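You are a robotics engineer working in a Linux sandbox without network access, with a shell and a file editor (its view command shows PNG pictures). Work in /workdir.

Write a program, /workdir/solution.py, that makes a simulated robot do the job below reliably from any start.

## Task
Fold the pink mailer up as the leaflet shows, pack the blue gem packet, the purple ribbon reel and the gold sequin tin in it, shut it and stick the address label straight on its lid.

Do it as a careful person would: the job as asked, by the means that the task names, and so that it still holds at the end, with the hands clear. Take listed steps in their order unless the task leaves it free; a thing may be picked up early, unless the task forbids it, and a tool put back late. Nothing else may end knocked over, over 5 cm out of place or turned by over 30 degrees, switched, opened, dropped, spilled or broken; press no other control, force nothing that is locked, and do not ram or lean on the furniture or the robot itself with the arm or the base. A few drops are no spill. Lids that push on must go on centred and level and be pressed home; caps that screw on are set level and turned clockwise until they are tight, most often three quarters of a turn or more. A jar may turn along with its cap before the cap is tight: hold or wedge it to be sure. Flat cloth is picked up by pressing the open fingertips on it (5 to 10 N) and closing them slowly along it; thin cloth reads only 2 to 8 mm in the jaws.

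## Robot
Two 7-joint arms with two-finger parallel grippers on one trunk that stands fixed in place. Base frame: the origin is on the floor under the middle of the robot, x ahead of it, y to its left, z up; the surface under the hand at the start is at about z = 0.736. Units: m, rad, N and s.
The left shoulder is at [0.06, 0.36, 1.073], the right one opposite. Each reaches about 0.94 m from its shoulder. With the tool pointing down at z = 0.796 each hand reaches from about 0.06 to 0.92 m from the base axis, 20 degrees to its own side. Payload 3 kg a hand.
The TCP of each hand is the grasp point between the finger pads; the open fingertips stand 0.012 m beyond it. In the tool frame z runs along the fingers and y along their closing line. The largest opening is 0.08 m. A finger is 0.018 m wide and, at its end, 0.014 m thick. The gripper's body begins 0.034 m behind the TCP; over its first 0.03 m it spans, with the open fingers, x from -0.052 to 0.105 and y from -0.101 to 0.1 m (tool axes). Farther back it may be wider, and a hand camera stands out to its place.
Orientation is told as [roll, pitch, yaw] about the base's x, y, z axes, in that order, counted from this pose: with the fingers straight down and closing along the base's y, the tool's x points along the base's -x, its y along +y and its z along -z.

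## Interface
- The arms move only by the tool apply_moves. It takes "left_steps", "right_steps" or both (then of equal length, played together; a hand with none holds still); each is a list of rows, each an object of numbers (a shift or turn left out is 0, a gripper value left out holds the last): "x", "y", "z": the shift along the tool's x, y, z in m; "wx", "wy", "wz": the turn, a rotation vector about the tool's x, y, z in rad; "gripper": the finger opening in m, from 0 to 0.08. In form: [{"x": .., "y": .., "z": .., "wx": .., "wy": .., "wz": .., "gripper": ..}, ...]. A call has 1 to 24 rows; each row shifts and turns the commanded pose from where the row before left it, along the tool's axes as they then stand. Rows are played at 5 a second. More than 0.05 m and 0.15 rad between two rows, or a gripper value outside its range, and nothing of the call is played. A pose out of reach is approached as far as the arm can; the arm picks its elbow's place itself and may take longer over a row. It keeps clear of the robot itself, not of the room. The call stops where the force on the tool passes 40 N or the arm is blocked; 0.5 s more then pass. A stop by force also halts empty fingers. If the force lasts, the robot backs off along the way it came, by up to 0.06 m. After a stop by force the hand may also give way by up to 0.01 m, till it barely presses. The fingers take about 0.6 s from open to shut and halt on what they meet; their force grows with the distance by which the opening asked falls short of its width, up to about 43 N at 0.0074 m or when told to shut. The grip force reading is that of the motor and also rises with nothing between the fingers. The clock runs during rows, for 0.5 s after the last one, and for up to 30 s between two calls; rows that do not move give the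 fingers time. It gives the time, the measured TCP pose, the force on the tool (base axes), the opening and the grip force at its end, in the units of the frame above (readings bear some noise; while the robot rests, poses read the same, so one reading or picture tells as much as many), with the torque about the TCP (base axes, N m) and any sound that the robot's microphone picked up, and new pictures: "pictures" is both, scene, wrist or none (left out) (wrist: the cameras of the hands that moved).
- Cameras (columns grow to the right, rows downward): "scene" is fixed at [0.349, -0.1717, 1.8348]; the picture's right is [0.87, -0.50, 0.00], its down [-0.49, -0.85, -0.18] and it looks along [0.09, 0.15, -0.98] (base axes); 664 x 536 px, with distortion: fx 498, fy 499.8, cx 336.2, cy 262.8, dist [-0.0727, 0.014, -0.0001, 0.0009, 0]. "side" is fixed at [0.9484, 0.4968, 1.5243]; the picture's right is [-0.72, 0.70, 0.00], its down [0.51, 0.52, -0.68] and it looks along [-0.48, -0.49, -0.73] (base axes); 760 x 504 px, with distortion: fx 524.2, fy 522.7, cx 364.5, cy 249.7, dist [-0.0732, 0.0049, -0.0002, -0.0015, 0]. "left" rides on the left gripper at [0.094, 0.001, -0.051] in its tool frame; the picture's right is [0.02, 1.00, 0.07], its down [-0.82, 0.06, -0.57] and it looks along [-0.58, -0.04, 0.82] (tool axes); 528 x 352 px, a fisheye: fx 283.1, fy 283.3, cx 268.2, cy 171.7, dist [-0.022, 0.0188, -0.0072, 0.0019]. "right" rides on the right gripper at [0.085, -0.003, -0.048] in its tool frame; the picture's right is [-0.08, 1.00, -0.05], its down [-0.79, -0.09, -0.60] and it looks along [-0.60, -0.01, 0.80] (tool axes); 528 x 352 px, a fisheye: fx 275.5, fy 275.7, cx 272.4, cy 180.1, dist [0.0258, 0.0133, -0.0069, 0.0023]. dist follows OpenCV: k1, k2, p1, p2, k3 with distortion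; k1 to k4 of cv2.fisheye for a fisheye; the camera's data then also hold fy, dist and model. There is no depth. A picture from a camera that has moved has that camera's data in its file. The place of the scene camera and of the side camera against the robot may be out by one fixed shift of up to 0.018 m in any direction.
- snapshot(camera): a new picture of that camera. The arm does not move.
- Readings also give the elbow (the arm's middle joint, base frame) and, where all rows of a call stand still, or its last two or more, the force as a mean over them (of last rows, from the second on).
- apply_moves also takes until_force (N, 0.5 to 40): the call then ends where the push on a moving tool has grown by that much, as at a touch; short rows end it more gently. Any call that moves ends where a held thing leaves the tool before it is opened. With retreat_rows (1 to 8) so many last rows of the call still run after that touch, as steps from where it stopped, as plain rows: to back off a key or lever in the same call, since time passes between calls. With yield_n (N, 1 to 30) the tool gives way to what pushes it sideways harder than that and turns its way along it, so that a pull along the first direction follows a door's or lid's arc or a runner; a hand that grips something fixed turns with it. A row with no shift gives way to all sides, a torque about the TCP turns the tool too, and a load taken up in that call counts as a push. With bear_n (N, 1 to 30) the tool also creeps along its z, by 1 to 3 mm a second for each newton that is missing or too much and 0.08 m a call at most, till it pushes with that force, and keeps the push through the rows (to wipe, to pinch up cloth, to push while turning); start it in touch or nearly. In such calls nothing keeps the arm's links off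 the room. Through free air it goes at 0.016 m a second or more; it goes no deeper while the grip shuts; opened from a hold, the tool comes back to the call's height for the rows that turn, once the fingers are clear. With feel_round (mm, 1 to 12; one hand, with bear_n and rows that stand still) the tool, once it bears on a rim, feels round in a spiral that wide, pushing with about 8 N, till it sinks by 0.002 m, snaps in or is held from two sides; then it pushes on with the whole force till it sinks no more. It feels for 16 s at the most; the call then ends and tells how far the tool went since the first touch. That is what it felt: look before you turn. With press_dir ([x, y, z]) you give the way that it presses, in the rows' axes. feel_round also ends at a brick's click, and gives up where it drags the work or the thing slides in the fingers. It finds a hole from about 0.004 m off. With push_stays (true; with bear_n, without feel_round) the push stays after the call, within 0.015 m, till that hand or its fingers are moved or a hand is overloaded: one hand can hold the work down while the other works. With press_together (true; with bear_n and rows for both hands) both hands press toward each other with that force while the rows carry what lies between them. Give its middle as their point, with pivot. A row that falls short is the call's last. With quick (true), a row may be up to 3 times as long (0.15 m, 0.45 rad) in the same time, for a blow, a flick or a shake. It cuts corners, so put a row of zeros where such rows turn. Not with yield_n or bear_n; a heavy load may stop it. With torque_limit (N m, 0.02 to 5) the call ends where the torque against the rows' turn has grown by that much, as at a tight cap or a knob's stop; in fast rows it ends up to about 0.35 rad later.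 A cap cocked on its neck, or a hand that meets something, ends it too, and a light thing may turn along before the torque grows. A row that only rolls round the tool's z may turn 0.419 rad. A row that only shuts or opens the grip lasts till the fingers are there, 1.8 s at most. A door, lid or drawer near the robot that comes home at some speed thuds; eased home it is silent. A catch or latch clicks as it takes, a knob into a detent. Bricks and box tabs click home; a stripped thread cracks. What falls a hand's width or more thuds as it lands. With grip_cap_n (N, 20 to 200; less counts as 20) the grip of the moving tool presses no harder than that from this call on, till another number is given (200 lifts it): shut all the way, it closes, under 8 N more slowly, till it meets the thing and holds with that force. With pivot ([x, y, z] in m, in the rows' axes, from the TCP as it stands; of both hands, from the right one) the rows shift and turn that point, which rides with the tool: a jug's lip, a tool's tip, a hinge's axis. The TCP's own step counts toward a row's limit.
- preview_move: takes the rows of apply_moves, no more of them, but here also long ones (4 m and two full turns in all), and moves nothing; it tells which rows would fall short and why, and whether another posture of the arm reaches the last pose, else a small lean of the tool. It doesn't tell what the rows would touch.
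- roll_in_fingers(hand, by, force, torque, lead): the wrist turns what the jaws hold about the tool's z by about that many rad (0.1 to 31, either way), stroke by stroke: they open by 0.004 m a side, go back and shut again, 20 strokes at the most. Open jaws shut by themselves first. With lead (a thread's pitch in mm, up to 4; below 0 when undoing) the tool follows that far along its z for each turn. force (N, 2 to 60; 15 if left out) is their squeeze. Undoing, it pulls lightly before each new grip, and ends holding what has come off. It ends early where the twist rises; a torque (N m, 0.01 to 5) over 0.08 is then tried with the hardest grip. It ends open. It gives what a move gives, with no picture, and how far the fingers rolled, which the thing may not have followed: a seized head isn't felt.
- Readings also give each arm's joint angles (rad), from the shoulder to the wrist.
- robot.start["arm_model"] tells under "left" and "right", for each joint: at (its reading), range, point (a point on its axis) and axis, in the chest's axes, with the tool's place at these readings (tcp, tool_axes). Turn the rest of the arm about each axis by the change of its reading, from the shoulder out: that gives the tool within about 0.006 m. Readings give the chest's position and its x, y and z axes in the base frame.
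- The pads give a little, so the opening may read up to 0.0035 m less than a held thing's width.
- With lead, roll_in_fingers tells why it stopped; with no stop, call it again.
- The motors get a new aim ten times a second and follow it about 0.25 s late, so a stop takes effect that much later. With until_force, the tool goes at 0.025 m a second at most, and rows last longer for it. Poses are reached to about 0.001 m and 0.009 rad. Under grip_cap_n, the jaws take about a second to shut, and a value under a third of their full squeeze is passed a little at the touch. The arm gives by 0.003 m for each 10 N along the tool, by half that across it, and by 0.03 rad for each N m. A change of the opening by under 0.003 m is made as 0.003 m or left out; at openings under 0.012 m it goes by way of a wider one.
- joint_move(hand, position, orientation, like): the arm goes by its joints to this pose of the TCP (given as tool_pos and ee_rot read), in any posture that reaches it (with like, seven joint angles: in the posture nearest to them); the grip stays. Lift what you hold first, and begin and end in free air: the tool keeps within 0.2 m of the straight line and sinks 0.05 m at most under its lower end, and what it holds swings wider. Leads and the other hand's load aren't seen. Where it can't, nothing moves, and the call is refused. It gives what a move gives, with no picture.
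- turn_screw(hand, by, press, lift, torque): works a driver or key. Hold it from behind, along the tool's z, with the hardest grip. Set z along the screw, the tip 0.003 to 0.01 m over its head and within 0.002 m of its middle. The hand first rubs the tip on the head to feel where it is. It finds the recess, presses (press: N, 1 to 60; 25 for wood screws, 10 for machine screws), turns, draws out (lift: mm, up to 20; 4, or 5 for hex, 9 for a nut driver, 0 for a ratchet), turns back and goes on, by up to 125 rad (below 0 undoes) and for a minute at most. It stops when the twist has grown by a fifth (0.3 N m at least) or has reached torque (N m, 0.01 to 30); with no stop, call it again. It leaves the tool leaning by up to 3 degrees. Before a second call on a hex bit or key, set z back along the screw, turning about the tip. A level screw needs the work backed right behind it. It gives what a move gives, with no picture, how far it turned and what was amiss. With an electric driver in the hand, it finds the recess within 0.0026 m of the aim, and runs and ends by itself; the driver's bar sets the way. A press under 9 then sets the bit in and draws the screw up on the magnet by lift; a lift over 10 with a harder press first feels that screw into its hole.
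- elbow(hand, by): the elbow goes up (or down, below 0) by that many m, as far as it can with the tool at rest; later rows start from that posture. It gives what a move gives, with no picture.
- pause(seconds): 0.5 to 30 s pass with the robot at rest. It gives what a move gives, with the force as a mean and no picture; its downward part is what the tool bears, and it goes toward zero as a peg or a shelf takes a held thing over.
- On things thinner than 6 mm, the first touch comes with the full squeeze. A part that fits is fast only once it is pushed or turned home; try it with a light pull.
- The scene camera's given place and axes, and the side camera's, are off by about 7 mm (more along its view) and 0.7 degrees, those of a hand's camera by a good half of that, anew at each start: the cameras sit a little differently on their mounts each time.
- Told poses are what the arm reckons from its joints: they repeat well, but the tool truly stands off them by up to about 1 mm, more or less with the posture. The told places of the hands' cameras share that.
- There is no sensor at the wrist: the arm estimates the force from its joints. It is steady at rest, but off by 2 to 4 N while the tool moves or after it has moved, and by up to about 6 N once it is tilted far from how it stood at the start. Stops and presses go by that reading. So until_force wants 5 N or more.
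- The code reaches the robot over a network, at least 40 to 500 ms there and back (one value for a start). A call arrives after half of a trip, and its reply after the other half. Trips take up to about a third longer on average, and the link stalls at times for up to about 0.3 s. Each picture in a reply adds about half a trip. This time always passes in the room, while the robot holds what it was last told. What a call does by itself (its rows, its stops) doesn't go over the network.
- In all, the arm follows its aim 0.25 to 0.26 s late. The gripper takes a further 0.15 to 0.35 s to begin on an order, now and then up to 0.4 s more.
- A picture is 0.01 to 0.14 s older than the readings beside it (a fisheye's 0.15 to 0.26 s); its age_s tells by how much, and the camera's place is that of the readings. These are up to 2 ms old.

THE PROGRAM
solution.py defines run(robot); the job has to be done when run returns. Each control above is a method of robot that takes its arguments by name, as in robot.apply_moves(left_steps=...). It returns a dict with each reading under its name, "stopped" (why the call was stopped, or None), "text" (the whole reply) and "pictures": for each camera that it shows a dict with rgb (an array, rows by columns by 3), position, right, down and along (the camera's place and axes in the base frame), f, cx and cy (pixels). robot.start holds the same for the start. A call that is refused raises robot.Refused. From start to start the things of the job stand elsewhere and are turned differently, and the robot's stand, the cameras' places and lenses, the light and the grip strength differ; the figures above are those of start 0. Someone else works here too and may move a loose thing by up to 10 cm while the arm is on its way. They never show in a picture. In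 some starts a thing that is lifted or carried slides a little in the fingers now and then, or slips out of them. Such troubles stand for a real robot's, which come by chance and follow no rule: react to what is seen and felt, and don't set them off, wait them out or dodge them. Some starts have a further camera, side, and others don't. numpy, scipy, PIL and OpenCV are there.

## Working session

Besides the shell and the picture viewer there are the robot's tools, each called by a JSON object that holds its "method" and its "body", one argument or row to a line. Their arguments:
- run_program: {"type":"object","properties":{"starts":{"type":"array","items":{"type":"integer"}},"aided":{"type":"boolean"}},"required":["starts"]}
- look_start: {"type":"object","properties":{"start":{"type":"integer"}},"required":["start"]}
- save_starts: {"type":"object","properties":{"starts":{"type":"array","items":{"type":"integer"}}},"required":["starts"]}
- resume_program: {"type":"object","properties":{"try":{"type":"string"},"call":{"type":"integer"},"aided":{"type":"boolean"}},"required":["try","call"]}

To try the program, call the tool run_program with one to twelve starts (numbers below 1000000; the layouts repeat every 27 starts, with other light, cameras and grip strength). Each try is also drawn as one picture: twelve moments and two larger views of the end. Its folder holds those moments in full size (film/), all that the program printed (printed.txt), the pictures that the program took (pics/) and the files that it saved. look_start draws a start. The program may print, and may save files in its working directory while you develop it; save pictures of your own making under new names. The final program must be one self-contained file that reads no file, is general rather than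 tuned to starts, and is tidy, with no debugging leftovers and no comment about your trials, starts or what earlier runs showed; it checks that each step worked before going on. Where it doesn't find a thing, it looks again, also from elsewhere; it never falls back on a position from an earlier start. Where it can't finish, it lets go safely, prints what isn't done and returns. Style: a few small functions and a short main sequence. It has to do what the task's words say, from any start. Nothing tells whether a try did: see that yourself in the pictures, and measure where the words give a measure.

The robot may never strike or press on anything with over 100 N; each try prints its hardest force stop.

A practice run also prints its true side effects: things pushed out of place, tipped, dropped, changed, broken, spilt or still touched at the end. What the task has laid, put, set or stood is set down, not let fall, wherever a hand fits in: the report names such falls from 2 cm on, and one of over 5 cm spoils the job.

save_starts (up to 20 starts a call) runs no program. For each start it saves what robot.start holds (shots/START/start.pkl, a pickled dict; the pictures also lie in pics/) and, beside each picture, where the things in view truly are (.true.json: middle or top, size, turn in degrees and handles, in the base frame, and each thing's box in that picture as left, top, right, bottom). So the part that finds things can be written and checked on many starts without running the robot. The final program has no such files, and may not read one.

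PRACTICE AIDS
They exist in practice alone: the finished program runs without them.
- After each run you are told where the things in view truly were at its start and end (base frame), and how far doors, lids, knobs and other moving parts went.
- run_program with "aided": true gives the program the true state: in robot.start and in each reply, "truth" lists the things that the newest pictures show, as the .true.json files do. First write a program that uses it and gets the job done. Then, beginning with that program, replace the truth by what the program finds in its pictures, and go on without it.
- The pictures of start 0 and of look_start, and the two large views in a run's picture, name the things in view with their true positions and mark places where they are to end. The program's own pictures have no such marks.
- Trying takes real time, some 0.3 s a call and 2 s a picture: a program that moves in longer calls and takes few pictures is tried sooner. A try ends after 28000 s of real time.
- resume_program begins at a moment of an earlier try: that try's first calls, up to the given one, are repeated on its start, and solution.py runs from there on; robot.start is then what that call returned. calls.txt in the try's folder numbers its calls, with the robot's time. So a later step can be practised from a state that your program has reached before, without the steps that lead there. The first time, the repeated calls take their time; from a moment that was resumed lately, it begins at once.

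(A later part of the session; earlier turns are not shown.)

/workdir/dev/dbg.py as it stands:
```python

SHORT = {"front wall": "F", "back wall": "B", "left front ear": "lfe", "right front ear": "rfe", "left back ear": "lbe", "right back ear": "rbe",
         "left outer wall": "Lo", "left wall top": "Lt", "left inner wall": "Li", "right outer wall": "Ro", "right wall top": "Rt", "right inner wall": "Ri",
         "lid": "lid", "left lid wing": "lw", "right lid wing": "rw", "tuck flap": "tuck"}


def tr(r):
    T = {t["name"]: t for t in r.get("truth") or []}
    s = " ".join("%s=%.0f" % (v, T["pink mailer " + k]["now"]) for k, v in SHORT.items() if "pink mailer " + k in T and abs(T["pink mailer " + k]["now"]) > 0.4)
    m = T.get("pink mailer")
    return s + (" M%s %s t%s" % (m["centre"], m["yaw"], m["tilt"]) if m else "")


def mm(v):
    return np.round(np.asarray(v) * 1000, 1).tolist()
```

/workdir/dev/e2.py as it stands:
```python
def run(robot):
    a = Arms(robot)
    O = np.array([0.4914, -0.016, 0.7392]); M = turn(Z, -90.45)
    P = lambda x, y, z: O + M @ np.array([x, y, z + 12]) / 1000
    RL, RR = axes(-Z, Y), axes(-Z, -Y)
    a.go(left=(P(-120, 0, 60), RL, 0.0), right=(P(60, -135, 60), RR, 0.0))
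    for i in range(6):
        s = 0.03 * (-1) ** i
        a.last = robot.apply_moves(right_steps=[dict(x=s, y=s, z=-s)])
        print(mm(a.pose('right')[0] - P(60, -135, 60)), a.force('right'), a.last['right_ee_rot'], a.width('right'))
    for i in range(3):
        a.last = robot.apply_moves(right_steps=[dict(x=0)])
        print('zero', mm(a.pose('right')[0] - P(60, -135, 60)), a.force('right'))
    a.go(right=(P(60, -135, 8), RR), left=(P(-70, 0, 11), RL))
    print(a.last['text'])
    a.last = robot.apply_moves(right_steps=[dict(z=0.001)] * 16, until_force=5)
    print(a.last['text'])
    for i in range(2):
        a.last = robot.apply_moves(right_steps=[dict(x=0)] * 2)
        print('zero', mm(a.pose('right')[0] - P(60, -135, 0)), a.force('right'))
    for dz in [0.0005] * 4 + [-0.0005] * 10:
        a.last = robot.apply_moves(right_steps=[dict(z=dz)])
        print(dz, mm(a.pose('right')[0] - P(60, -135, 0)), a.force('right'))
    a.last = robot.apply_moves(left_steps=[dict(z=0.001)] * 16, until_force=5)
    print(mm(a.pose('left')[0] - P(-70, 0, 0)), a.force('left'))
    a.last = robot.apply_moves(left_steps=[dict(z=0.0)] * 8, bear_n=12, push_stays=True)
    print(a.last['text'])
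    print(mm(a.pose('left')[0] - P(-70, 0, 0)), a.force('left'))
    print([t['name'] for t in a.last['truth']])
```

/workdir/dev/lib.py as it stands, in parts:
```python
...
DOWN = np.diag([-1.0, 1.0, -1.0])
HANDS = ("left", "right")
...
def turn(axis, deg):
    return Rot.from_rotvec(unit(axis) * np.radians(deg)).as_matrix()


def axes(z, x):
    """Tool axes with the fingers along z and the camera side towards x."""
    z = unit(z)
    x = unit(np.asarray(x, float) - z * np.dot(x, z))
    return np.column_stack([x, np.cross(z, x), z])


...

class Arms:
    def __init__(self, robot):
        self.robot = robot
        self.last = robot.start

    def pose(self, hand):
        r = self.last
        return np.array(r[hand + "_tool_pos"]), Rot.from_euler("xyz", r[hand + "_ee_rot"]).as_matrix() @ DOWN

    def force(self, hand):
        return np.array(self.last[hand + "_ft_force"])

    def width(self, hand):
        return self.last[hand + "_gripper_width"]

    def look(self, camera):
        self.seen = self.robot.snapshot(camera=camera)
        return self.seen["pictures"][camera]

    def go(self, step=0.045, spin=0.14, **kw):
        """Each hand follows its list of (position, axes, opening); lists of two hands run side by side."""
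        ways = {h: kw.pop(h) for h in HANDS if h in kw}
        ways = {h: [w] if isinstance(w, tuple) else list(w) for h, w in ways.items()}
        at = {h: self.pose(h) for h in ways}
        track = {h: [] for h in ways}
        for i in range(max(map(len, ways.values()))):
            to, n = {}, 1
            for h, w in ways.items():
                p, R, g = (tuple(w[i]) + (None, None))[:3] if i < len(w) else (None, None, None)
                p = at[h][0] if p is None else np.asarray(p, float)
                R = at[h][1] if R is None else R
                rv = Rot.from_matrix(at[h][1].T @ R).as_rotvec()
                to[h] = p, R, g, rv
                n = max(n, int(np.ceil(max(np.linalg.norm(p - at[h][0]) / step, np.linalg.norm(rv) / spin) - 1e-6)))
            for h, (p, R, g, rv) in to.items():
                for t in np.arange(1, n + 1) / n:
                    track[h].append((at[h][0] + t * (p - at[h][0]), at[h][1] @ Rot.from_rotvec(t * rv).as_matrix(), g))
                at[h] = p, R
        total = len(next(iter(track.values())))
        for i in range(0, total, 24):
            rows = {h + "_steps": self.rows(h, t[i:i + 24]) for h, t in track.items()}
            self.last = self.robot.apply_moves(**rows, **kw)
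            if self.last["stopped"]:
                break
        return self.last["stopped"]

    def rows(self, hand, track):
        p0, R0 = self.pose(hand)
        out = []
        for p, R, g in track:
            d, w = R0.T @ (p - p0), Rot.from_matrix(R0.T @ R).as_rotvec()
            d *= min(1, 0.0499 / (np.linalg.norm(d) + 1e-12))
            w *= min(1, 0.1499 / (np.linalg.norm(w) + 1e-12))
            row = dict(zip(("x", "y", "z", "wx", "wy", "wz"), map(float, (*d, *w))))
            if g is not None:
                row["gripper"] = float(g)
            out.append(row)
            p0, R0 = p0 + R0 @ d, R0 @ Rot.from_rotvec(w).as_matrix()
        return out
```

{"method": "run_program", "body": {
  "starts": [4],
  "aided": true
}}

```text
start 4: the program crashed; ended at 4 s after 2 calls; force stops 0; side effects: none; picture: runs/005_start4/film.png
truly, at the start (base frame, m): pink mailer middle [0.491, -0.016, 0.741], turned -90.0 degrees; blue gem packet middle [0.458, 0.375, 0.748], turned 4.0 degrees; pink mailer inside top [0.495, -0.016, 0.742], turned -90.0 degrees; purple ribbon reel middle [0.432, 0.299, 0.748], turned 99.0 degrees; gold sequin tin middle [0.336, -0.346, 0.747], turned 60.0 degrees; address label middle [0.581, -0.362, 0.815], turned -58.0 degrees; label feeder middle [0.622, -0.336, 0.777], turned -58.0 degrees; pink mailer right inner wall middle [0.49, -0.202, 0.741], turned to -0.0 degrees (shut 90.0, open 0.0); pink mailer right wall top middle [0.49, -0.169, 0.741], turned to -0.0 degrees (shut 90.0, open 0.0); pink mailer right back ear middle [0.571, -0.124, 0.741], turned to 0.0 degrees (shut 90.0, open 0.0); pink mailer right outer wall middle [0.49, -0.135, 0.741], turned to -0.0 degrees (shut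 90.0, open 0.0); pink mailer right lid wing middle [0.653, -0.117, 0.741], turned to 0.0 degrees (shut 90.0, open 0.0); pink mailer left inner wall middle [0.493, 0.17, 0.741], turned to -0.0 degrees (shut 90.0, open 0.0); pink mailer left wall top middle [0.493, 0.137, 0.741], turned to -0.0 degrees (shut 90.0, open 0.0); pink mailer right front ear middle [0.41, -0.123, 0.741], turned to -0.0 degrees (shut 90.0, open 0.0); pink mailer left outer wall middle [0.492, 0.103, 0.741], turned to -0.0 degrees (shut 90.0, open 0.0)
truly, at the end (base frame, m): pink mailer middle [0.491, -0.016, 0.741], turned -90.0 degrees; blue gem packet middle [0.458, 0.375, 0.748], turned 4.0 degrees; pink mailer inside top [0.495, -0.016, 0.742], turned -90.0 degrees; purple ribbon reel middle [0.432, 0.299, 0.748], turned 99.0 degrees; gold sequin tin middle [0.336, -0.346, 0.747], turned 60.0 degrees; address label middle [0.581, -0.362, 0.815], turned -58.0 degrees; pink mailer left outer wall middle [0.492, 0.103, 0.741], turned to -0.0 degrees (shut 90.0, open 0.0); pink mailer left wall top middle [0.493, 0.137, 0.741], turned to -0.0 degrees (shut 90.0, open 0.0); pink mailer left inner wall middle [0.493, 0.17, 0.741], turned to -0.0 degrees (shut 90.0, open 0.0); pink mailer right front ear middle [0.41, -0.123, 0.741], turned to -0.0 degrees (shut 90.0, open 0.0); pink mailer front wall middle [0.41, -0.015, 0.741], turned to 0.0 degrees (shut 90.0, open 0.0); pink mailer left front ear middle [0.412, 0.092, 0.741], turned to -0.0 degrees (shut 90.0, open 0.0); pink mailer left back ear middle [0.573, 0.091, 0.741], turned to 0.0 degrees (shut 90.0, open 0.0); pink mailer back wall middle [0.574, -0.017, 0.741], turned to -0.0 degrees (shut 90.0, open 0.0); pink mailer right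 outer wall middle [0.49, -0.135, 0.741], turned to -0.0 degrees (shut 90.0, open 0.0); pink mailer right wall top middle [0.49, -0.169, 0.741], turned to -0.0 degrees (shut 90.0, open 0.0)
truly, parts that move: pink mailer right inner wall turns from 90 (shut) to 0 (open) degrees: -0 at the start, -0 to -0 on the way, -0 at the end; pink mailer right wall top turns from 90 (shut) to 0 (open) degrees: -0 at the start, -0 to -0 on the way, -0 at the end; pink mailer right back ear turns from 90 (shut) to 0 (open) degrees: 0 at the start, 0 to 0 on the way, 0 at the end; pink mailer right outer wall turns from 90 (shut) to 0 (open) degrees: -0 at the start, -0 to -0 on the way, -0 at the end; pink mailer right lid wing turns from 90 (shut) to 0 (open) degrees: 0 at the start, 0 to 0 on the way, 0 at the end; pink mailer left inner wall turns from 90 (shut) to 0 (open) degrees: -0 at the start, -0 to -0 on the way, -0 at the end; pink mailer left wall top turns from 90 (shut) to 0 (open) degrees: -0 at the start, -0 to -0 on the way, -0 at the end; pink mailer right front ear turns from 90 (shut) to 0 (open) degrees: -0 at the start, -0 to -0 on the way, -0 at the end
Traceback (most recent call last):
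  File "solution.py", line 141, in run
    a.last = robot.apply_moves(right_steps=[dict(x=s, y=s, z=-s)])
             ~~~~~~~~~~~~~~~~~^^^^^^^^^^^^^^^^^^^^^^^^^^^^^^^^^^^^
Refused: row 1 steps farther than a row can; nothing moved
```

```bash
cd /workdir; sed -i 's/s = 0.03 \*/s = 0.025 */' dev/e2.py; dev/mk dbg.py e2.py
```

```text
(no output)
```

{"method": "run_program", "body": {
  "starts": [4],
  "aided": true
}}

```text
start 4: the program ran to its end; ended at 37 s after 30 calls; force stops 0; side effects: kit box is still touched; picture: runs/006_start4/film.png
truly, at the start (base frame, m): pink mailer middle [0.491, -0.016, 0.741], turned -90.0 degrees; blue gem packet middle [0.458, 0.375, 0.748], turned 4.0 degrees; pink mailer inside top [0.495, -0.016, 0.742], turned -90.0 degrees; purple ribbon reel middle [0.432, 0.299, 0.748], turned 99.0 degrees; gold sequin tin middle [0.336, -0.346, 0.747], turned 60.0 degrees; address label middle [0.581, -0.362, 0.815], turned -58.0 degrees; label feeder middle [0.622, -0.336, 0.777], turned -58.0 degrees; pink mailer right inner wall middle [0.49, -0.202, 0.741], turned to -0.0 degrees (shut 90.0, open 0.0); pink mailer right wall top middle [0.49, -0.169, 0.741], turned to -0.0 degrees (shut 90.0, open 0.0); pink mailer right back ear middle [0.571, -0.124, 0.741], turned to 0.0 degrees (shut 90.0, open 0.0); pink mailer right outer wall middle [0.49, -0.135, 0.741], turned to -0.0 degrees (shut 90.0, open 0.0); pink mailer right lid wing middle [0.653, -0.117, 0.741], turned to 0.0 degrees (shut 90.0, open 0.0); pink mailer left inner wall middle [0.493, 0.17, 0.741], turned to -0.0 degrees (shut 90.0, open 0.0); pink mailer left wall top middle [0.493, 0.137, 0.741], turned to -0.0 degrees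 (shut 90.0, open 0.0); pink mailer right front ear middle [0.41, -0.123, 0.741], turned to -0.0 degrees (shut 90.0, open 0.0); pink mailer left outer wall middle [0.492, 0.103, 0.741], turned to -0.0 degrees (shut 90.0, open 0.0)
truly, at the end (base frame, m): pink mailer middle [0.491, -0.016, 0.741], turned -90.0 degrees; blue gem packet middle [0.458, 0.375, 0.748], turned 4.0 degrees; pink mailer inside top [0.495, -0.016, 0.742], turned -90.0 degrees; purple ribbon reel middle [0.432, 0.299, 0.748], turned 99.0 degrees; gold sequin tin middle [0.336, -0.346, 0.747], turned 60.0 degrees; address label middle [0.581, -0.362, 0.815], turned -58.0 degrees; pink mailer left outer wall middle [0.492, 0.103, 0.741], turned to 0.0 degrees (shut 90.0, open 0.0); pink mailer right front ear middle [0.41, -0.123, 0.741], turned to 0.0 degrees (shut 90.0, open 0.0); pink mailer front wall middle [0.41, -0.015, 0.741], turned to 0.0 degrees (shut 90.0, open 0.0); pink mailer left wall top middle [0.493, 0.137, 0.741], turned to -0.0 degrees (shut 90.0, open 0.0); pink mailer left back ear middle [0.573, 0.091, 0.741], turned to 0.0 degrees (shut 90.0, open 0.0); pink mailer left front ear middle [0.412, 0.092, 0.741], turned to 0.0 degrees (shut 90.0, open 0.0); pink mailer back wall middle [0.574, -0.017, 0.741], turned to -0.0 degrees (shut 90.0, open 0.0); pink mailer left inner wall middle [0.493, 0.17, 0.741], turned to -0.0 degrees (shut 90.0, open 0.0); pink mailer right outer wall middle [0.49, -0.135, 0.741], turned to 0.0 degrees (shut 90.0, open 0.0); pink mailer right wall top middle [0.49, -0.169, 0.741], turned to -0.0 degrees (shut 90.0, open 0.0)
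truly, parts that move: pink mailer right inner wall turns from 90 (shut) to 0 (open) degrees: -0 at the start, -0 to -0 on the way, -0 at the end; pink mailer right wall top turns from 90 (shut) to 0 (open) degrees: -0 at the start, -0 to -0 on the way, -0 at the end; pink mailer right back ear turns from 90 (shut) to 0 (open) degrees: 0 at the start, 0 to 0 on the way, 0 at the end; pink mailer right outer wall turns from 90 (shut) to 0 (open) degrees: -0 at the start, -0 to -0 on the way, 0 at the end; pink mailer right lid wing turns from 90 (shut) to 0 (open) degrees: 0 at the start, 0 to 0 on the way, 0 at the end; pink mailer left inner wall turns from 90 (shut) to 0 (open) degrees: -0 at the start, -0 to -0 on the way, -0 at the end; pink mailer left wall top turns from 90 (shut) to 0 (open) degrees: -0 at the start, -0 to -0 on the way, -0 at the end; pink mailer right front ear turns from 90 (shut) to 0 (open) degrees: -0 at the start, -0 to -0 on the way, 0 at the end
.0
right_gripper_force: 20.3
right_joint angles: [0.501, 0.415, 0.162, 2.608, -0.48, 0.141, -0.445]
right_elbow: [0.2311, -0.2509, 1.3291]
right joints allow a turn about the tool's z of: [3.665, -3.665]
chest position: [-0.0001, -0.0, 1.073]
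chest axes: [[1.0, 0.0, 0.0], [0.0, 1.0, 0.0], [0.0, 0.0, 1.0]]
stopped in row 11 (right hand): the force on the tool changed by as much as was asked; the commanded pose now lies on the row's line, as far along as the tool got
zero [0.8, 0.1, 0.7] [-0.7 -0.2  0.3]
zero [0.8, 0.1, 0.7] [-0.7 -0.2  0.3]
0.0005 [0.8, 0.1, 0.7] [-0.5 -0.2  0.3]
0.0005 [0.8, 0.1, 0.6] [-1.  -1.   3.1]
0.0005 [0.8, 0.1, 0.6] [-1.1 -1.   3.1]
0.0005 [0.8, 0.1, 0.6] [-1.6 -1.5  5.8]
-0.0005 [0.8, 0.1, 0.6] [-1.6 -1.7  6. ]
-0.0005 [0.8, 0.1, 0.6] [-1.1 -1.   3.2]
-0.0005 [0.8, 0.1, 0.6] [-1.1 -0.9  3.4]
-0.0005 [0.8, 0.1, 0.7] [-0.7 -0.2  0.7]
-0.0005 [0.8, 0.1, 0.7] [-0.6 -0.2  0.4]
-0.0005 [0.8, -0.2, 1.8] [-0.5 -1.2  0.6]
-0.0005 [0.8, -0.1, 1.7] [-0.5 -1.2  0.5]
-0.0005 [0.9, -0.1, 2.9] [-1.2 -1.8  1. ]
-0.0005 [0.8, -0.1, 2.8] [-1.2 -1.8  0.9]
-0.0005 [0.6, 0.0, 3.8] [-1.2 -2.4  0.1]
[0.4, 0.6, 2.6] [ 0.9 -2.3  2.7]
time: 37.4
left_tool_pos: [0.4924, 0.0545, 0.7537]
left_ee_rot: [0.0, 0.002, -1.567]
left_ft_force: [-1.7, -0.3, 11.7]
left_mean force: [-1.63, -0.35, 11.32]
left_still pressing with: 12
left_wrist_torque: [0.18, 0.23, 0.26]
left_gripper_width: 0.0
left_gripper_force: 24.7
left_joint angles: [0.398, 0.574, 0.18, 2.239, -0.291, 0.351, -0.744]
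left_elbow: [0.2751, 0.253, 1.2939]
right_tool_pos: [0.3564, -0.0749, 0.755]
right_ee_rot: [0.002, 0.002, 1.571]
right_ft_force: [-1.2, -2.3, 0.0]
right_mean force: [-1.15, -2.38, 0.01]
right_wrist_torque: [0.23, -0.22, -0.18]
right_gripper_width: 0.0
right_gripper_force: 19.7
right_joint angles: [0.49, 0.407, 0.173, 2.611, -0.475, 0.148, -0.45]
right_elbow: [0.2289, -0.2533, 1.3311]
left joints allow a turn about the tool's z of: [3.491, -1.745]
chest position: [-0.0003, -0.0, 1.073]
chest axes: [[1.0, 0.0, 0.0002], [0.0, 1.0, 0.0], [-0.0002, 0.0, 1.0]]
[0.5, 0.5, 2.5] [-1.7 -0.3 11.7]
['pink mailer', 'blue gem packet', 'pink mailer inside', 'purple ribbon reel', 'gold sequin tin', 'address label', 'pink mailer left outer wall', 'pink mailer right front ear', 'pink mailer front wall', 'pink mailer left wall top', 'pink mailer left back ear', 'pink mailer left front ear', 'pink mailer back wall', 'pink mailer left inner wall', 'pink mailer right outer wall', 'pink mailer right wall top']
```

```bash
cd /workdir; head -9 runs/006_start4/printed.txt; grep -E "right_tool_pos|right_ft|^time" runs/006_start4/printed.txt
```

```text
[-24.4, -24.7, 24.3] [-0.1 -0.4  0.1] [0.002, 0.002, 1.571] 0.0
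[0.2, 0.8, -0.7] [-0.1 -0.7  1.5] [0.004, 0.002, 1.571] 0.0
[-24.9, -25.0, 23.9] [-0.8 -0.5  0.4] [0.002, 0.002, 1.571] 0.0
[-0.8, -0.2, -0.7] [ 0.8 -0.9  1.8] [0.004, 0.004, 1.571] 0.0
[-24.5, -25.2, 24.0] [ 1.4 -0.1  0.5] [0.0, -0.002, 1.571] 0.0
[-0.5, 0.1, -0.8] [0.1 0.1 0.6] [0.003, 0.002, 1.571] 0.0
zero [-0.5, -0.2, -0.7] [ 0.6 -0.1  0.9]
zero [-0.6, -0.1, -0.7] [0.6 0.  0.9]
zero [-0.5, -0.1, -0.7] [0.7 0.  1. ]
time: 14.3
right_tool_pos: [0.3563, -0.0741, 0.7592]
right_ft_force: [-0.1, 0.1, 1.9]
time: 17.1
right_tool_pos: [0.3566, -0.0748, 0.7519]
right_ft_force: [-0.8, -0.5, 0.9]
time: 37.4
right_tool_pos: [0.3564, -0.0749, 0.755]
right_ft_force: [-1.2, -2.3, 0.0]
```

```bash
cd /workdir; python3 - <<'E'
s=open('dev/lib.py').read()
i=s.index('class Arms')
s=s[:i]+'''class Arms:
    """Both hands, moved by absolute poses: (position, tool axes, opening), where None keeps the last value."""

    def __init__(self, robot):
        self.robot = robot
        self.last = robot.start
        if "left_tool_pos" not in self.last:
            self.last = robot.pause(seconds=0.5)
        self.aim = {h: self.pose(h) for h in HANDS}

    def pose(self, hand):
        r = self.last
        return np.array(r[hand + "_tool_pos"]), Rot.from_euler("xyz", r[hand + "_ee_rot"]).as_matrix() @ DOWN

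    def force(self, hand):
        return np.array(self.last[hand + "_ft_force"])

    def width(self, hand):
        return self.last[hand + "_gripper_width"]

    def look(self, camera):
        self.seen = self.robot.snapshot(camera=camera)
        return self.seen["pictures"][camera]

    def trim(self, hand, share=0.5):
        """In free air: draw the reckoned aim towards the measured pose."""
        (p, R), (q, S) = self.aim[hand], self.pose(hand)
        self.aim[hand] = p + share * (q - p), R @ Rot.from_rotvec(share * Rot.from_matrix(R.T @ S).as_rotvec()).as_matrix()

    def go(self, step=0.045, spin=0.14, **kw):
        """Each hand follows its list of poses; the lists of two hands run side by side."""
        ways = {h: kw.pop(h) for h in HANDS if h in kw}
        ways = {h: [w] if isinstance(w, tuple) else list(w) for h, w in ways.items()}
        at = dict(self.aim)
        track = {h: [] for h in ways}
        for i in range(max(map(len, ways.values()))):
            to, n = {}, 1
            for h, w in ways.items():
                p, R, g = (tuple(w[i]) + (None, None))[:3] if i < len(w) else (None, None, None)
                p = at[h][0] if p is None else np.asarray(p, float)
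                R = at[h][1] if R is None else R
                rv = Rot.from_matrix(at[h][1].T @ R).as_rotvec()
                to[h] = p, R, g, rv
                n = max(n, int(np.ceil(max(np.linalg.norm(p - at[h][0]) / step, np.linalg.norm(rv) / spin) - 1e-6)))
            for h, (p, R, g, rv) in to.items():
                for t in np.arange(1, n + 1) / n:
                    track[h].append((at[h][0] + t * (p - at[h][0]), at[h][1] @ Rot.from_rotvec(t * rv).as_matrix(), g))
                at[h] = p, R
        for i in range(0, len(next(iter(track.values()))), 24):
            if self.play({h: t[i:i + 24] for h, t in track.items()}, **kw):
                break
        return self.last["stopped"]

    def play(self, tracks, **kw):
        steps = {}
        for hand, track in tracks.items():
            rows = steps[hand + "_steps"] = []
            for p, R, g in track:
                p0, R0 = self.aim[hand]
                move = (*(R0.T @ (p - p0)), *Rot.from_matrix(R0.T @ R).as_rotvec())
                rows.append(dict(zip(("x", "y", "z", "wx", "wy", "wz"), map(float, move))))
                if g is not None:
                    rows[-1]["gripper"] = float(g)
                self.aim[hand] = p, R
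        self.last = self.robot.apply_moves(**steps, **kw)
        if self.last["stopped"] or "bear_n" in kw:
            for hand in tracks:
                self.trim(hand, 1.0)
        return self.last["stopped"]

    def touch(self, hand, depth=0.02, force=5):
        """Straight down to the first touch; gives the height of the TCP there."""
        p, R = self.aim[hand]
        if not self.go(step=0.0015, until_force=force, **{hand: (p - depth * Z,)}):
            return None
        z = self.pose(hand)[0][2]
        self.aim[hand] = np.array([p[0], p[1], z]), R
        return z
'''
open('dev/lib.py','w').write(s)
E
cat > dev/e3.py <<'E'

def run(robot):
    a = Arms(robot)
    O = np.array([0.4914, -0.016, 0.7398]); M = turn(Z, -90.45)
    P = lambda x, y, z: O + M @ np.array([x, y, z]) / 1000
    def at(x, y, z, R, pt, g=None):
        return (P(x, y, z) - R @ np.array(pt) / 1000, R, g)
    RL = turn(Y, 15) @ axes(-Z, X)
    a.go(left=[(P(-100, 100, 200), axes(-Z, Y), 0.0)], right=(P(25, -130, 150), DOWN, 0.0))
    a.look('right'); print([t['name'][12:] for t in a.seen['truth']][6:])
    RL = turn(X, -20) @ axes(-Z, Y)
    print(a.go(left=[at(25, 150, 60, RL, (0, 0, 12)), at(25, 150, 15, RL, (0, 0, 12))]))
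    z = a.touch('left'); a.go(left=(a.aim['left'][0] - 0.004 * Z,)); print(z, a.force('left'))
    A = (M @ axes(-Z, -Y), (-9, 0, 12), 0.0)
    B = (M @ axes(-Z, X), (0, -14, 12), 0.0)
    C = (M @ turn(X, 3.5) @ axes(-Z, X), (0, 40, 12), 0.08)
    for name, (R, pt, g) in zip('ABC', (A, B, C)):
        print(name, a.go(right=[at(25, -122, 40, R, pt, g), at(25, -122, 6, R, pt, g)]))
        z = a.touch('right'); z0 = (z - at(25, -122, 0, R, pt)[0][2]) * 1000
        print('z0', round(z0, 1))
        for y in (-114, -112, -110):
            a.go(right=at(25, y, z0, R, pt), step=0.003)
            print(y, mm(M.T @ (a.pose('right')[0] - a.aim['right'][0])), a.force('right'), tr(a.last))
        for th in (4, 8, 14, 20):
            t = np.radians(th)
            a.go(right=at(25, -51.5 - 58 * np.cos(t), z0 + 58 * np.sin(t), R, pt), step=0.002)
            print(th, mm(M.T @ (a.pose('right')[0] - a.aim['right'][0])), a.force('right'), tr(a.last))
        a.look('right'); print(tr(a.seen))
        a.go(right=at(25, -125, 25, R, pt), step=0.005); print('off', tr(a.last))
E
dev/mk dbg.py e3.py
```

```text
(no output)
```

{"method": "run_program", "body": {
  "starts": [4],
  "aided": true
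}}

```text
start 4: the program ran to its end; ended at 53 s after 38 calls; force stops 0; side effects: kit box lid is still touched; picture: runs/007_start4/film.png
truly, at the start (base frame, m): pink mailer middle [0.491, -0.016, 0.741], turned -90.0 degrees; blue gem packet middle [0.458, 0.375, 0.748], turned 4.0 degrees; pink mailer inside top [0.495, -0.016, 0.742], turned -90.0 degrees; purple ribbon reel middle [0.432, 0.299, 0.748], turned 99.0 degrees; gold sequin tin middle [0.336, -0.346, 0.747], turned 60.0 degrees; address label middle [0.581, -0.362, 0.815], turned -58.0 degrees; label feeder middle [0.622, -0.336, 0.777], turned -58.0 degrees; pink mailer right inner wall middle [0.49, -0.202, 0.741], turned to -0.0 degrees (shut 90.0, open 0.0); pink mailer right wall top middle [0.49, -0.169, 0.741], turned to -0.0 degrees (shut 90.0, open 0.0); pink mailer right back ear middle [0.571, -0.124, 0.741], turned to 0.0 degrees (shut 90.0, open 0.0); pink mailer right outer wall middle [0.49, -0.135, 0.741], turned to -0.0 degrees (shut 90.0, open 0.0); pink mailer right lid wing middle [0.653, -0.117, 0.741], turned to 0.0 degrees (shut 90.0, open 0.0); pink mailer left inner wall middle [0.493, 0.17, 0.741], turned to -0.0 degrees (shut 90.0, open 0.0); pink mailer left wall top middle [0.493, 0.137, 0.741], turned to -0.0 degrees (shut 90.0, open 0.0); pink mailer right front ear middle [0.41, -0.123, 0.741], turned to -0.0 degrees (shut 90.0, open 0.0); pink mailer left outer wall middle [0.492, 0.103, 0.741], turned to -0.0 degrees (shut 90.0, open 0.0)
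truly, at the end (base frame, m): pink mailer middle [0.498, -0.018, 0.741], turned -91.0 degrees; blue gem packet middle [0.458, 0.375, 0.748], turned 4.0 degrees; pink mailer inside top [0.502, -0.018, 0.742], turned -91.0 degrees; purple ribbon reel middle [0.432, 0.299, 0.748], turned 99.0 degrees; gold sequin tin middle [0.336, -0.346, 0.747], turned 60.0 degrees; address label middle [0.581, -0.362, 0.815], turned -58.0 degrees; pink mailer lid middle [0.661, -0.019, 0.741], turned to 0.0 degrees (shut 90.0, open 0.0); pink mailer front wall middle [0.416, -0.017, 0.741], turned to -0.0 degrees (shut 90.0, open 0.0); pink mailer back wall middle [0.58, -0.018, 0.741], turned to 0.0 degrees (shut 90.0, open 0.0); pink mailer right lid wing middle [0.66, -0.118, 0.741], turned to 0.0 degrees (shut 90.0, open 0.0); pink mailer right front ear middle [0.417, -0.124, 0.741], turned to 0.0 degrees (shut 90.0, open 0.0); pink mailer tuck flap middle [0.737, -0.02, 0.741], turned to 0.0 degrees (shut 90.0, open 0.0); pink mailer right back ear middle [0.578, -0.126, 0.741], turned to 0.0 degrees (shut 90.0, open 0.0); pink mailer left lid wing middle [0.661, 0.08, 0.741], turned to 0.0 degrees (shut 90.0, open 0.0); pink mailer left front ear middle [0.419, 0.091, 0.741], turned to 0.0 degrees (shut 90.0, open 0.0); pink mailer right outer wall middle [0.497, -0.137, 0.741], turned to 0.0 degrees (shut 90.0, open 0.0)
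truly, parts that move: pink mailer right inner wall turns from 90 (shut) to 0 (open) degrees: -0 at the start, -0 to -0 on the way, -0 at the end; pink mailer right wall top turns from 90 (shut) to 0 (open) degrees: -0 at the start, -0 to -0 on the way, -0 at the end; pink mailer right back ear turns from 90 (shut) to 0 (open) degrees: 0 at the start, 0 to 0 on the way, 0 at the end; pink mailer right outer wall turns from 90 (shut) to 0 (open) degrees: -0 at the start, -0 to -0 on the way, 0 at the end; pink mailer right lid wing turns from 90 (shut) to 0 (open) degrees: 0 at the start, 0 to 0 on the way, 0 at the end; pink mailer left inner wall turns from 90 (shut) to 0 (open) degrees: -0 at the start, -0 to -0 on the way, -0 at the end; pink mailer left wall top turns from 90 (shut) to 0 (open) degrees: -0 at the start, -0 to -0 on the way, -0 at the end; pink mailer right front ear turns from 90 (shut) to 0 (open) degrees: -0 at the start, -0 to -0 on the way, 0 at the end
['front wall', 'right front ear', 'left back ear', 'left front ear', 'left lid wing', 'right outer wall', 'left outer wall', 'back wall', 'left wall top', 'lid']
None
0.7555 [-3.6 -0.6  7.9]
A None
z0 0.1
-114 [0.6, 1.0, 0.0] [-0.9 -0.6  0.2]  M[0.492, -0.016, 0.741] -90.0 t0
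-112 [0.3, 1.0, 0.1] [-1.5 -0.3  1.1]  M[0.492, -0.016, 0.741] -90.0 t0
-110 [0.9, 0.7, 0.2] [-1.1 -1.7  1.2]  M[0.494, -0.017, 0.741] -90.0 t0
4 [0.5, 1.4, -0.1] [-0.1 -1.   1.1]  M[0.495, -0.016, 0.741] -90.0 t0
8 [1.1, 0.8, -0.5] [0.5 0.1 1.5]  M[0.495, -0.016, 0.741] -90.0 t0
14 [0.1, 0.9, -0.4] [0.3 0.1 1.9]  M[0.495, -0.016, 0.741] -90.0 t0
20 [0.6, 0.7, -0.1] [-0.5 -0.7  0.2]  M[0.495, -0.016, 0.741] -90.0 t0
 M[0.495, -0.016, 0.741] -90.0 t0
off  M[0.495, -0.016, 0.741] -90.0 t0
B None
z0 0.1
-114 [0.5, 0.8, -0.4] [ 0.1 -1.1  0.3]  M[0.496, -0.017, 0.741] -90.0 t0
-112 [0.4, 1.1, 0.1] [-1.2 -0.5  0.6]  M[0.496, -0.017, 0.741] -90.0 t0
-110 [0.5, 0.5, -0.1] [-0.2 -0.9  1.3]  M[0.496, -0.017, 0.741] -90.0 t0
4 [0.7, 1.0, -0.0] [0.5 0.1 1. ]  M[0.496, -0.017, 0.741] -90.0 t0
8 [0.9, 0.3, -0.2] [ 0.6 -1.1  1.5]  M[0.497, -0.017, 0.741] -90.0 t0
14 [0.6, 0.7, 0.3] [-0.1 -0.6 -0.4]  M[0.497, -0.017, 0.741] -90.0 t0
20 [0.8, 0.5, -0.2] [ 0.4 -0.6 -0.1]  M[0.497, -0.017, 0.741] -90.0 t0
 M[0.497, -0.017, 0.741] -90.0 t0
off  M[0.497, -0.017, 0.741] -90.0 t0
C None
z0 1.0
-114 [0.3, 0.2, 0.1] [ 0.  -1.5  1.3]  M[0.498, -0.017, 0.741] -90.0 t0
-112 [0.6, 0.4, 0.0] [-1.2 -1.  -0.3]  M[0.498, -0.017, 0.741] -90.0 t0
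-110 [0.9, 1.0, 0.0] [-0.5 -0.1  1. ]  M[0.498, -0.017, 0.741] -90.0 t0
4 [0.4, 1.2, -0.0] [-0.9  1.2 -0.5]  M[0.498, -0.017, 0.741] -90.0 t0
8 [0.6, 0.8, -0.5] [ 1.5 -0.1  0. ]  M[0.498, -0.017, 0.741] -90.0 t0
14 [0.8, 0.4, -0.6] [ 0.8 -0.4 -1.2]  M[0.498, -0.017, 0.741] -90.0 t0
20 [0.5, 0.7, -0.3] [-1.5 -0.3  0.3]  M[0.498, -0.018, 0.741] -91.0 t0
 M[0.498, -0.018, 0.741] -91.0 t0
off  M[0.498, -0.018, 0.741] -91.0 t0
```

```bash
cd /workdir; cat > dev/e3.py <<'E'

def run(robot):
    a = Arms(robot)
    F = {}
    def frame():
        m = [t for t in a.last['truth'] if t['name'] == 'pink mailer'][0]
        F['O'] = np.array(m['centre'][:2] + [0.7398]); F['M'] = turn(Z, m['yaw'])
    frame()
    P = lambda x, y, z: F['O'] + F['M'] @ np.array([x, y, z]) / 1000
    def at(x, y, z, R, pt, g=None):
        R = F['M'] @ R
        return (P(x, y, z) - R @ np.array(pt) / 1000, R, g)
    a.go(left=[(P(-100, 100, 200), axes(-Z, Y), 0.08)], right=(P(25, -130, 150), DOWN, 0.0))
    a.look('right')
    RL = axes(-Z, Y)
    print(a.go(left=[at(25, 150, 60, RL, (0, 0, 12)), at(25, 150, 10, RL, (0, 0, 12))]))
    z = a.touch('left'); a.go(left=(a.aim['left'][0] - 0.008 * Z,)); print(z, a.force('left'))
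    A = (axes(-Z, -Y), (-9, 0, 12), 0.0)
    B = (axes(-Z, X), (0, -14, 12), 0.0)
    C = (turn(X, 3.5) @ axes(-Z, X), (0, 40, 12), 0.08)
    for name, (R, pt, g) in zip('ABCAC', (A, B, C, A, C)):
        frame()
        print(name, a.go(right=[at(25, -122, 40, R, pt, g), at(25, -122, 6, R, pt, g)]))
        z = a.touch('right'); z0 = (z - at(25, -122, 0, R, pt)[0][2]) * 1000
        print('z0', round(z0, 1), tr(a.last), a.force('left'))
        a.go(right=[at(25, -114, z0, R, pt), at(25, -110, z0, R, pt), at(25, -106, z0 + 8, R, pt)], step=0.005 if name in F else 0.002)
        F[name] = 1
        print(a.force('right'), a.force('left'), tr(a.last))
        a.go(right=[at(25, -102, z0 + 16, R, pt)], step=0.003)
        print(a.force('right'), a.force('left'), tr(a.last))
        a.go(right=at(25, -125, 25, R, pt), step=0.005); print('off', tr(a.last))
E
dev/mk dbg.py e3.py
```

```text
(no output)
```

{"method": "run_program", "body": {
  "starts": [4],
  "aided": true
}}

```text
start 4: the program crashed; ended at 35 s after 17 calls; force stops 0; side effects: kit box lid is still touched; picture: runs/008_start4/film.png
truly, at the start (base frame, m): pink mailer middle [0.491, -0.016, 0.741], turned -90.0 degrees; blue gem packet middle [0.458, 0.375, 0.748], turned 4.0 degrees; pink mailer inside top [0.495, -0.016, 0.742], turned -90.0 degrees; purple ribbon reel middle [0.432, 0.299, 0.748], turned 99.0 degrees; gold sequin tin middle [0.336, -0.346, 0.747], turned 60.0 degrees; address label middle [0.581, -0.362, 0.815], turned -58.0 degrees; label feeder middle [0.622, -0.336, 0.777], turned -58.0 degrees; pink mailer right inner wall middle [0.49, -0.202, 0.741], turned to -0.0 degrees (shut 90.0, open 0.0); pink mailer right wall top middle [0.49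, -0.169, 0.741], turned to -0.0 degrees (shut 90.0, open 0.0); pink mailer right back ear middle [0.571, -0.124, 0.741], turned to 0.0 degrees (shut 90.0, open 0.0); pink mailer right outer wall middle [0.49, -0.135, 0.741], turned to -0.0 degrees (shut 90.0, open 0.0); pink mailer right lid wing middle [0.653, -0.117, 0.741], turned to 0.0 degrees (shut 90.0, open 0.0); pink mailer left inner wall middle [0.493, 0.17, 0.741], turned to -0.0 degrees (shut 90.0, open 0.0); pink mailer left wall top middle [0.493, 0.137, 0.741], turned to -0.0 degrees (shut 90.0, open 0.0); pink mailer right front ear middle [0.41, -0.123, 0.741], turned to -0.0 degrees (shut 90.0, open 0.0); pink mailer left outer wall middle [0.492, 0.103, 0.741], turned to -0.0 degrees (shut 90.0, open 0.0)
truly, at the end (base frame, m): pink mailer middle [0.5, -0.017, 0.741], turned -90.0 degrees; blue gem packet middle [0.458, 0.375, 0.748], turned 4.0 degrees; pink mailer inside top [0.504, -0.017, 0.742], turned -90.0 degrees; purple ribbon reel middle [0.432, 0.299, 0.748], turned 99.0 degrees; gold sequin tin middle [0.336, -0.346, 0.747], turned 60.0 degrees; address label middle [0.581, -0.362, 0.815], turned -58.0 degrees; pink mailer lid middle [0.662, -0.018, 0.741], turned to 0.0 degrees (shut 90.0, open 0.0); pink mailer front wall middle [0.418, -0.016, 0.741], turned to -0.0 degrees (shut 90.0, open 0.0); pink mailer back wall middle [0.582, -0.018, 0.741], turned to -0.0 degrees (shut 90.0, open 0.0); pink mailer right lid wing middle [0.662, -0.117, 0.741], turned to 0.0 degrees (shut 90.0, open 0.0); pink mailer right front ear middle [0.418, -0.124, 0.741], turned to 0.0 degrees (shut 90.0, open 0.0); pink mailer tuck flap middle [0.739, -0.019, 0.741], turned to 0.0 degrees (shut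 90.0, open 0.0); pink mailer right back ear middle [0.58, -0.125, 0.741], turned to 0.0 degrees (shut 90.0, open 0.0); pink mailer left lid wing middle [0.663, 0.081, 0.741], turned to 0.0 degrees (shut 90.0, open 0.0); pink mailer left front ear middle [0.42, 0.091, 0.741], turned to 0.0 degrees (shut 90.0, open 0.0); pink mailer right outer wall middle [0.499, -0.136, 0.741], turned to 0.0 degrees (shut 90.0, open 0.0)
truly, parts that move: pink mailer right inner wall turns from 90 (shut) to 0 (open) degrees: -0 at the start, -0 to -0 on the way, -0 at the end; pink mailer right wall top turns from 90 (shut) to 0 (open) degrees: -0 at the start, -0 to -0 on the way, -0 at the end; pink mailer right back ear turns from 90 (shut) to 0 (open) degrees: 0 at the start, 0 to 0 on the way, 0 at the end; pink mailer right outer wall turns from 90 (shut) to 0 (open) degrees: -0 at the start, -0 to -0 on the way, 0 at the end; pink mailer right lid wing turns from 90 (shut) to 0 (open) degrees: 0 at the start, 0 to 0 on the way, 0 at the end; pink mailer left inner wall turns from 90 (shut) to 0 (open) degrees: -0 at the start, -0 to -0 on the way, -0 at the end; pink mailer left wall top turns from 90 (shut) to 0 (open) degrees: -0 at the start, -0 to -0 on the way, -0 at the end; pink mailer right front ear turns from 90 (shut) to 0 (open) degrees: -0 at the start, -0 to -0 on the way, 0 at the end
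None
0.7536 [-4.8  3.2 15.7]
A None
z0 0.0  M[0.492, -0.016, 0.741] -91.0 t0 [-0.5 -0.3  2.2]
[ 0.5  0.1 -0.7] [-0.7 -0.5  2. ]  M[0.495, -0.017, 0.741] -90.0 t0
[ 0.5 -0.1 -0.3] [-0.5 -0.2  2.1]  M[0.495, -0.017, 0.741] -90.0 t0
off  M[0.495, -0.017, 0.741] -90.0 t0
B None
z0 -0.1  M[0.496, -0.017, 0.741] -90.0 t0 [-1.  -1.6  1.1]
[-0.2  0.   0.9] [-1.2 -1.6  1.4]  M[0.498, -0.017, 0.741] -90.0 t0
[-2.8 -1.4  0.7] [-1.2 -1.2  1.7]  M[0.499, -0.017, 0.741] -90.0 t0
off  M[0.499, -0.017, 0.741] -90.0 t0
C None
Traceback (most recent call last):
  File "solution.py", line 174, in run
    z = a.touch('right'); z0 = (z - at(25, -122, 0, R, pt)[0][2]) * 1000
                                ~~^~~~~~~~~~~~~~~~~~~~~~~~~~~~~~
TypeError: unsupported operand type(s) for -: 'NoneType' and 'float'
```

```bash
cd /workdir; cat >> dev/dbg.py <<'E'


def note(r):
    keys = ("time:", "left_", "right_", "chest", "left joints", "right joints")
    return " | ".join(l for l in r["text"].split("\n") if not l.startswith(keys) and "as much as was asked" not in l)


_play = Arms.play


def _logged(self, tracks, **kw):
    s = _play(self, tracks, **kw)
    n = note(self.last)
    if n:
        print("  ! t=%.0f" % self.last["time"], n[:260])
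    return s


Arms.play = _logged
E
python3 - <<'E'
s=open('/workdir/dev/e3.py').read()
s=s.replace("RL = axes(-Z, Y)\n","RL = turn(X, -15) @ axes(-Z, Y)\n").replace("25, 150,","25, 170,")
s=s.replace("z = a.touch('left'); a.go(left=(a.aim['left'][0] - 0.008 * Z,)); print(z, a.force('left'))","""z = a.touch('left'); a.go(left=(a.aim['left'][0] - 0.008 * Z,)); print(z, a.force('left'))
    a.last = robot.pause(seconds=2); print('pause', a.force('left'))
    a.go(right=(P(25, -130, 140),)); print('other', a.force('left'))
    a.go(right=(P(25, -130, 130),)); print('other', a.force('left'))
    a.go(left=[(None,)] * 5, bear_n=18, push_stays=True)""")
open('/workdir/dev/e3.py','w').write(s)
E
dev/mk dbg.py e3.py
```

```text
(no output)
```

{"method": "run_program", "body": {
  "starts": [4],
  "aided": true
}}

```text
start 4: the program ran to its end; ended at 66 s after 34 calls; force stops 0; side effects: kit box lid is still touched; picture: runs/009_start4/film.png
truly, at the start (base frame, m): pink mailer middle [0.491, -0.016, 0.741], turned -90.0 degrees; blue gem packet middle [0.458, 0.375, 0.748], turned 4.0 degrees; pink mailer inside top [0.495, -0.016, 0.742], turned -90.0 degrees; purple ribbon reel middle [0.432, 0.299, 0.748], turned 99.0 degrees; gold sequin tin middle [0.336, -0.346, 0.747], turned 60.0 degrees; address label middle [0.581, -0.362, 0.815], turned -58.0 degrees; label feeder middle [0.622, -0.336, 0.777], turned -58.0 degrees; pink mailer right inner wall middle [0.49, -0.202, 0.741], turned to -0.0 degrees (shut 90.0, open 0.0); pink mailer right wall top middle [0.49, -0.169, 0.741], turned to -0.0 degrees (shut 90.0, open 0.0); pink mailer right back ear middle [0.571, -0.124, 0.741], turned to 0.0 degrees (shut 90.0, open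 0.0); pink mailer right outer wall middle [0.49, -0.135, 0.741], turned to -0.0 degrees (shut 90.0, open 0.0); pink mailer right lid wing middle [0.653, -0.117, 0.741], turned to 0.0 degrees (shut 90.0, open 0.0); pink mailer left inner wall middle [0.493, 0.17, 0.741], turned to -0.0 degrees (shut 90.0, open 0.0); pink mailer left wall top middle [0.493, 0.137, 0.741], turned to -0.0 degrees (shut 90.0, open 0.0); pink mailer right front ear middle [0.41, -0.123, 0.741], turned to -0.0 degrees (shut 90.0, open 0.0); pink mailer left outer wall middle [0.492, 0.103, 0.741], turned to -0.0 degrees (shut 90.0, open 0.0)
truly, at the end (base frame, m): pink mailer middle [0.496, -0.016, 0.741], turned -91.0 degrees; blue gem packet middle [0.458, 0.375, 0.748], turned 4.0 degrees; pink mailer inside top [0.5, -0.016, 0.743], turned -91.0 degrees; purple ribbon reel middle [0.432, 0.299, 0.748], turned 99.0 degrees; gold sequin tin middle [0.336, -0.346, 0.747], turned 60.0 degrees; address label middle [0.581, -0.362, 0.815], turned -58.0 degrees; pink mailer lid middle [0.658, -0.018, 0.741], turned to 0.2 degrees (shut 90.0, open 0.0); pink mailer front wall middle [0.414, -0.016, 0.741], turned to 1.0 degrees (shut 90.0, open 0.0); pink mailer tuck flap middle [0.735, -0.018, 0.741], turned to 0.0 degrees (shut 90.0, open 0.0); pink mailer right lid wing middle [0.658, -0.117, 0.741], turned to 0.0 degrees (shut 90.0, open 0.0); pink mailer right front ear middle [0.414, -0.123, 0.741], turned to -0.0 degrees (shut 90.0, open 0.0); pink mailer back wall middle [0.578, -0.017, 0.741], turned to -0.3 degrees (shut 90.0, open 0.0); pink mailer left lid wing middle [0.659, 0.082, 0.741], turned to 0.0 degrees (shut 90.0, open 0.0); pink mailer right back ear middle [0.576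, -0.124, 0.741], turned to 0.0 degrees (shut 90.0, open 0.0); pink mailer right outer wall middle [0.495, -0.135, 0.741], turned to 0.0 degrees (shut 90.0, open 0.0); pink mailer left front ear middle [0.416, 0.092, 0.741], turned to -0.0 degrees (shut 90.0, open 0.0)
truly, parts that move: pink mailer right inner wall turns from 90 (shut) to 0 (open) degrees: -0 at the start, -0 to -0 on the way, -0 at the end; pink mailer right wall top turns from 90 (shut) to 0 (open) degrees: -0 at the start, -0 to -0 on the way, -0 at the end; pink mailer right back ear turns from 90 (shut) to 0 (open) degrees: 0 at the start, 0 to 0 on the way, 0 at the end; pink mailer right outer wall turns from 90 (shut) to 0 (open) degrees: -0 at the start, -0 to -0 on the way, 0 at the end; pink mailer right lid wing turns from 90 (shut) to 0 (open) degrees: 0 at the start, 0 to 0 on the way, 0 at the end; pink mailer left inner wall turns from 90 (shut) to 0 (open) degrees: -0 at the start, -0 to -0 on the way, -0 at the end; pink mailer left wall top turns from 90 (shut) to 0 (open) degrees: -0 at the start, -0 to -0 on the way, -0 at the end; pink mailer right front ear turns from 90 (shut) to 0 (open) degrees: -0 at the start, -0 to -0 on the way, -0 at the end
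None
0.7551 [-5.4  0.3 16.4]
pause [-5.2  0.1 16.6]
other [-5.4  0.5 16.9]
other [-5.5  0.1 16.8]
A None
z0 0.1  M[0.492, -0.017, 0.741] -90.0 t0 [-4.8  0.7 19.9]
[-7.9 -1.7 -0.9] [ 2.7 -2.  17. ] B=1 lid=1 M[0.494, -0.017, 0.744] -90.0 t2
[-14.   -0.7   0.2] [ 5.5 -2.1 15.9] B=3 lid=2 M[0.495, -0.017, 0.747] -90.0 t5
off  M[0.495, -0.017, 0.741] -90.0 t0
B None
z0 0.2  M[0.495, -0.017, 0.741] -90.0 t0 [ 4.2 -2.3 17.8]
[-9.5 -1.4  1. ] [ 5.3 -2.6 16.7] B=1 lid=1 M[0.495, -0.017, 0.744] -90.0 t2
[-15.5  -2.    1. ] [ 6.2 -3.7 15.9] F=2 B=3 lid=1 M[0.496, -0.016, 0.746] -90.0 t4
off F=1 M[0.496, -0.016, 0.741] -90.0 t0
C None
z0 0.7 F=1 M[0.495, -0.016, 0.741] -90.0 t0 [ 2.8 -1.1 17.7]
[-13.2  -0.5   1.8] [ 4.8 -1.7 16.6] F=1 B=1 lid=1 M[0.496, -0.016, 0.744] -90.0 t2
[-19.4  -2.5   0.1] [ 7.8 -2.3 15.8] F=1 B=4 lid=1 M[0.497, -0.016, 0.746] -90.0 t5
off F=1 M[0.496, -0.016, 0.741] -90.0 t0
A None
z0 0.2 F=1 M[0.495, -0.016, 0.741] -90.0 t0 [ 4.1 -1.  17.4]
[-12.    0.1  -0.1] [ 5.5 -1.5 16.3] B=1 lid=1 M[0.496, -0.016, 0.743] -91.0 t2
[-17.7  -1.2   1.4] [ 9.1 -3.  15.3] B=4 lid=1 M[0.497, -0.016, 0.746] -90.0 t4
off  M[0.496, -0.016, 0.741] -90.0 t0
C None
z0 1.1  M[0.495, -0.016, 0.741] -90.0 t0 [ 5.  -1.6 17.3]
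[-11.6  -2.    1.3] [ 5.6 -1.6 17.2] B=1 lid=1 M[0.496, -0.016, 0.744] -90.0 t2
[-17.9  -1.4   1.6] [ 8.3 -2.9 16.2] F=1 B=4 lid=1 M[0.497, -0.016, 0.746] -91.0 t5
off F=1 M[0.496, -0.016, 0.741] -91.0 t0
```

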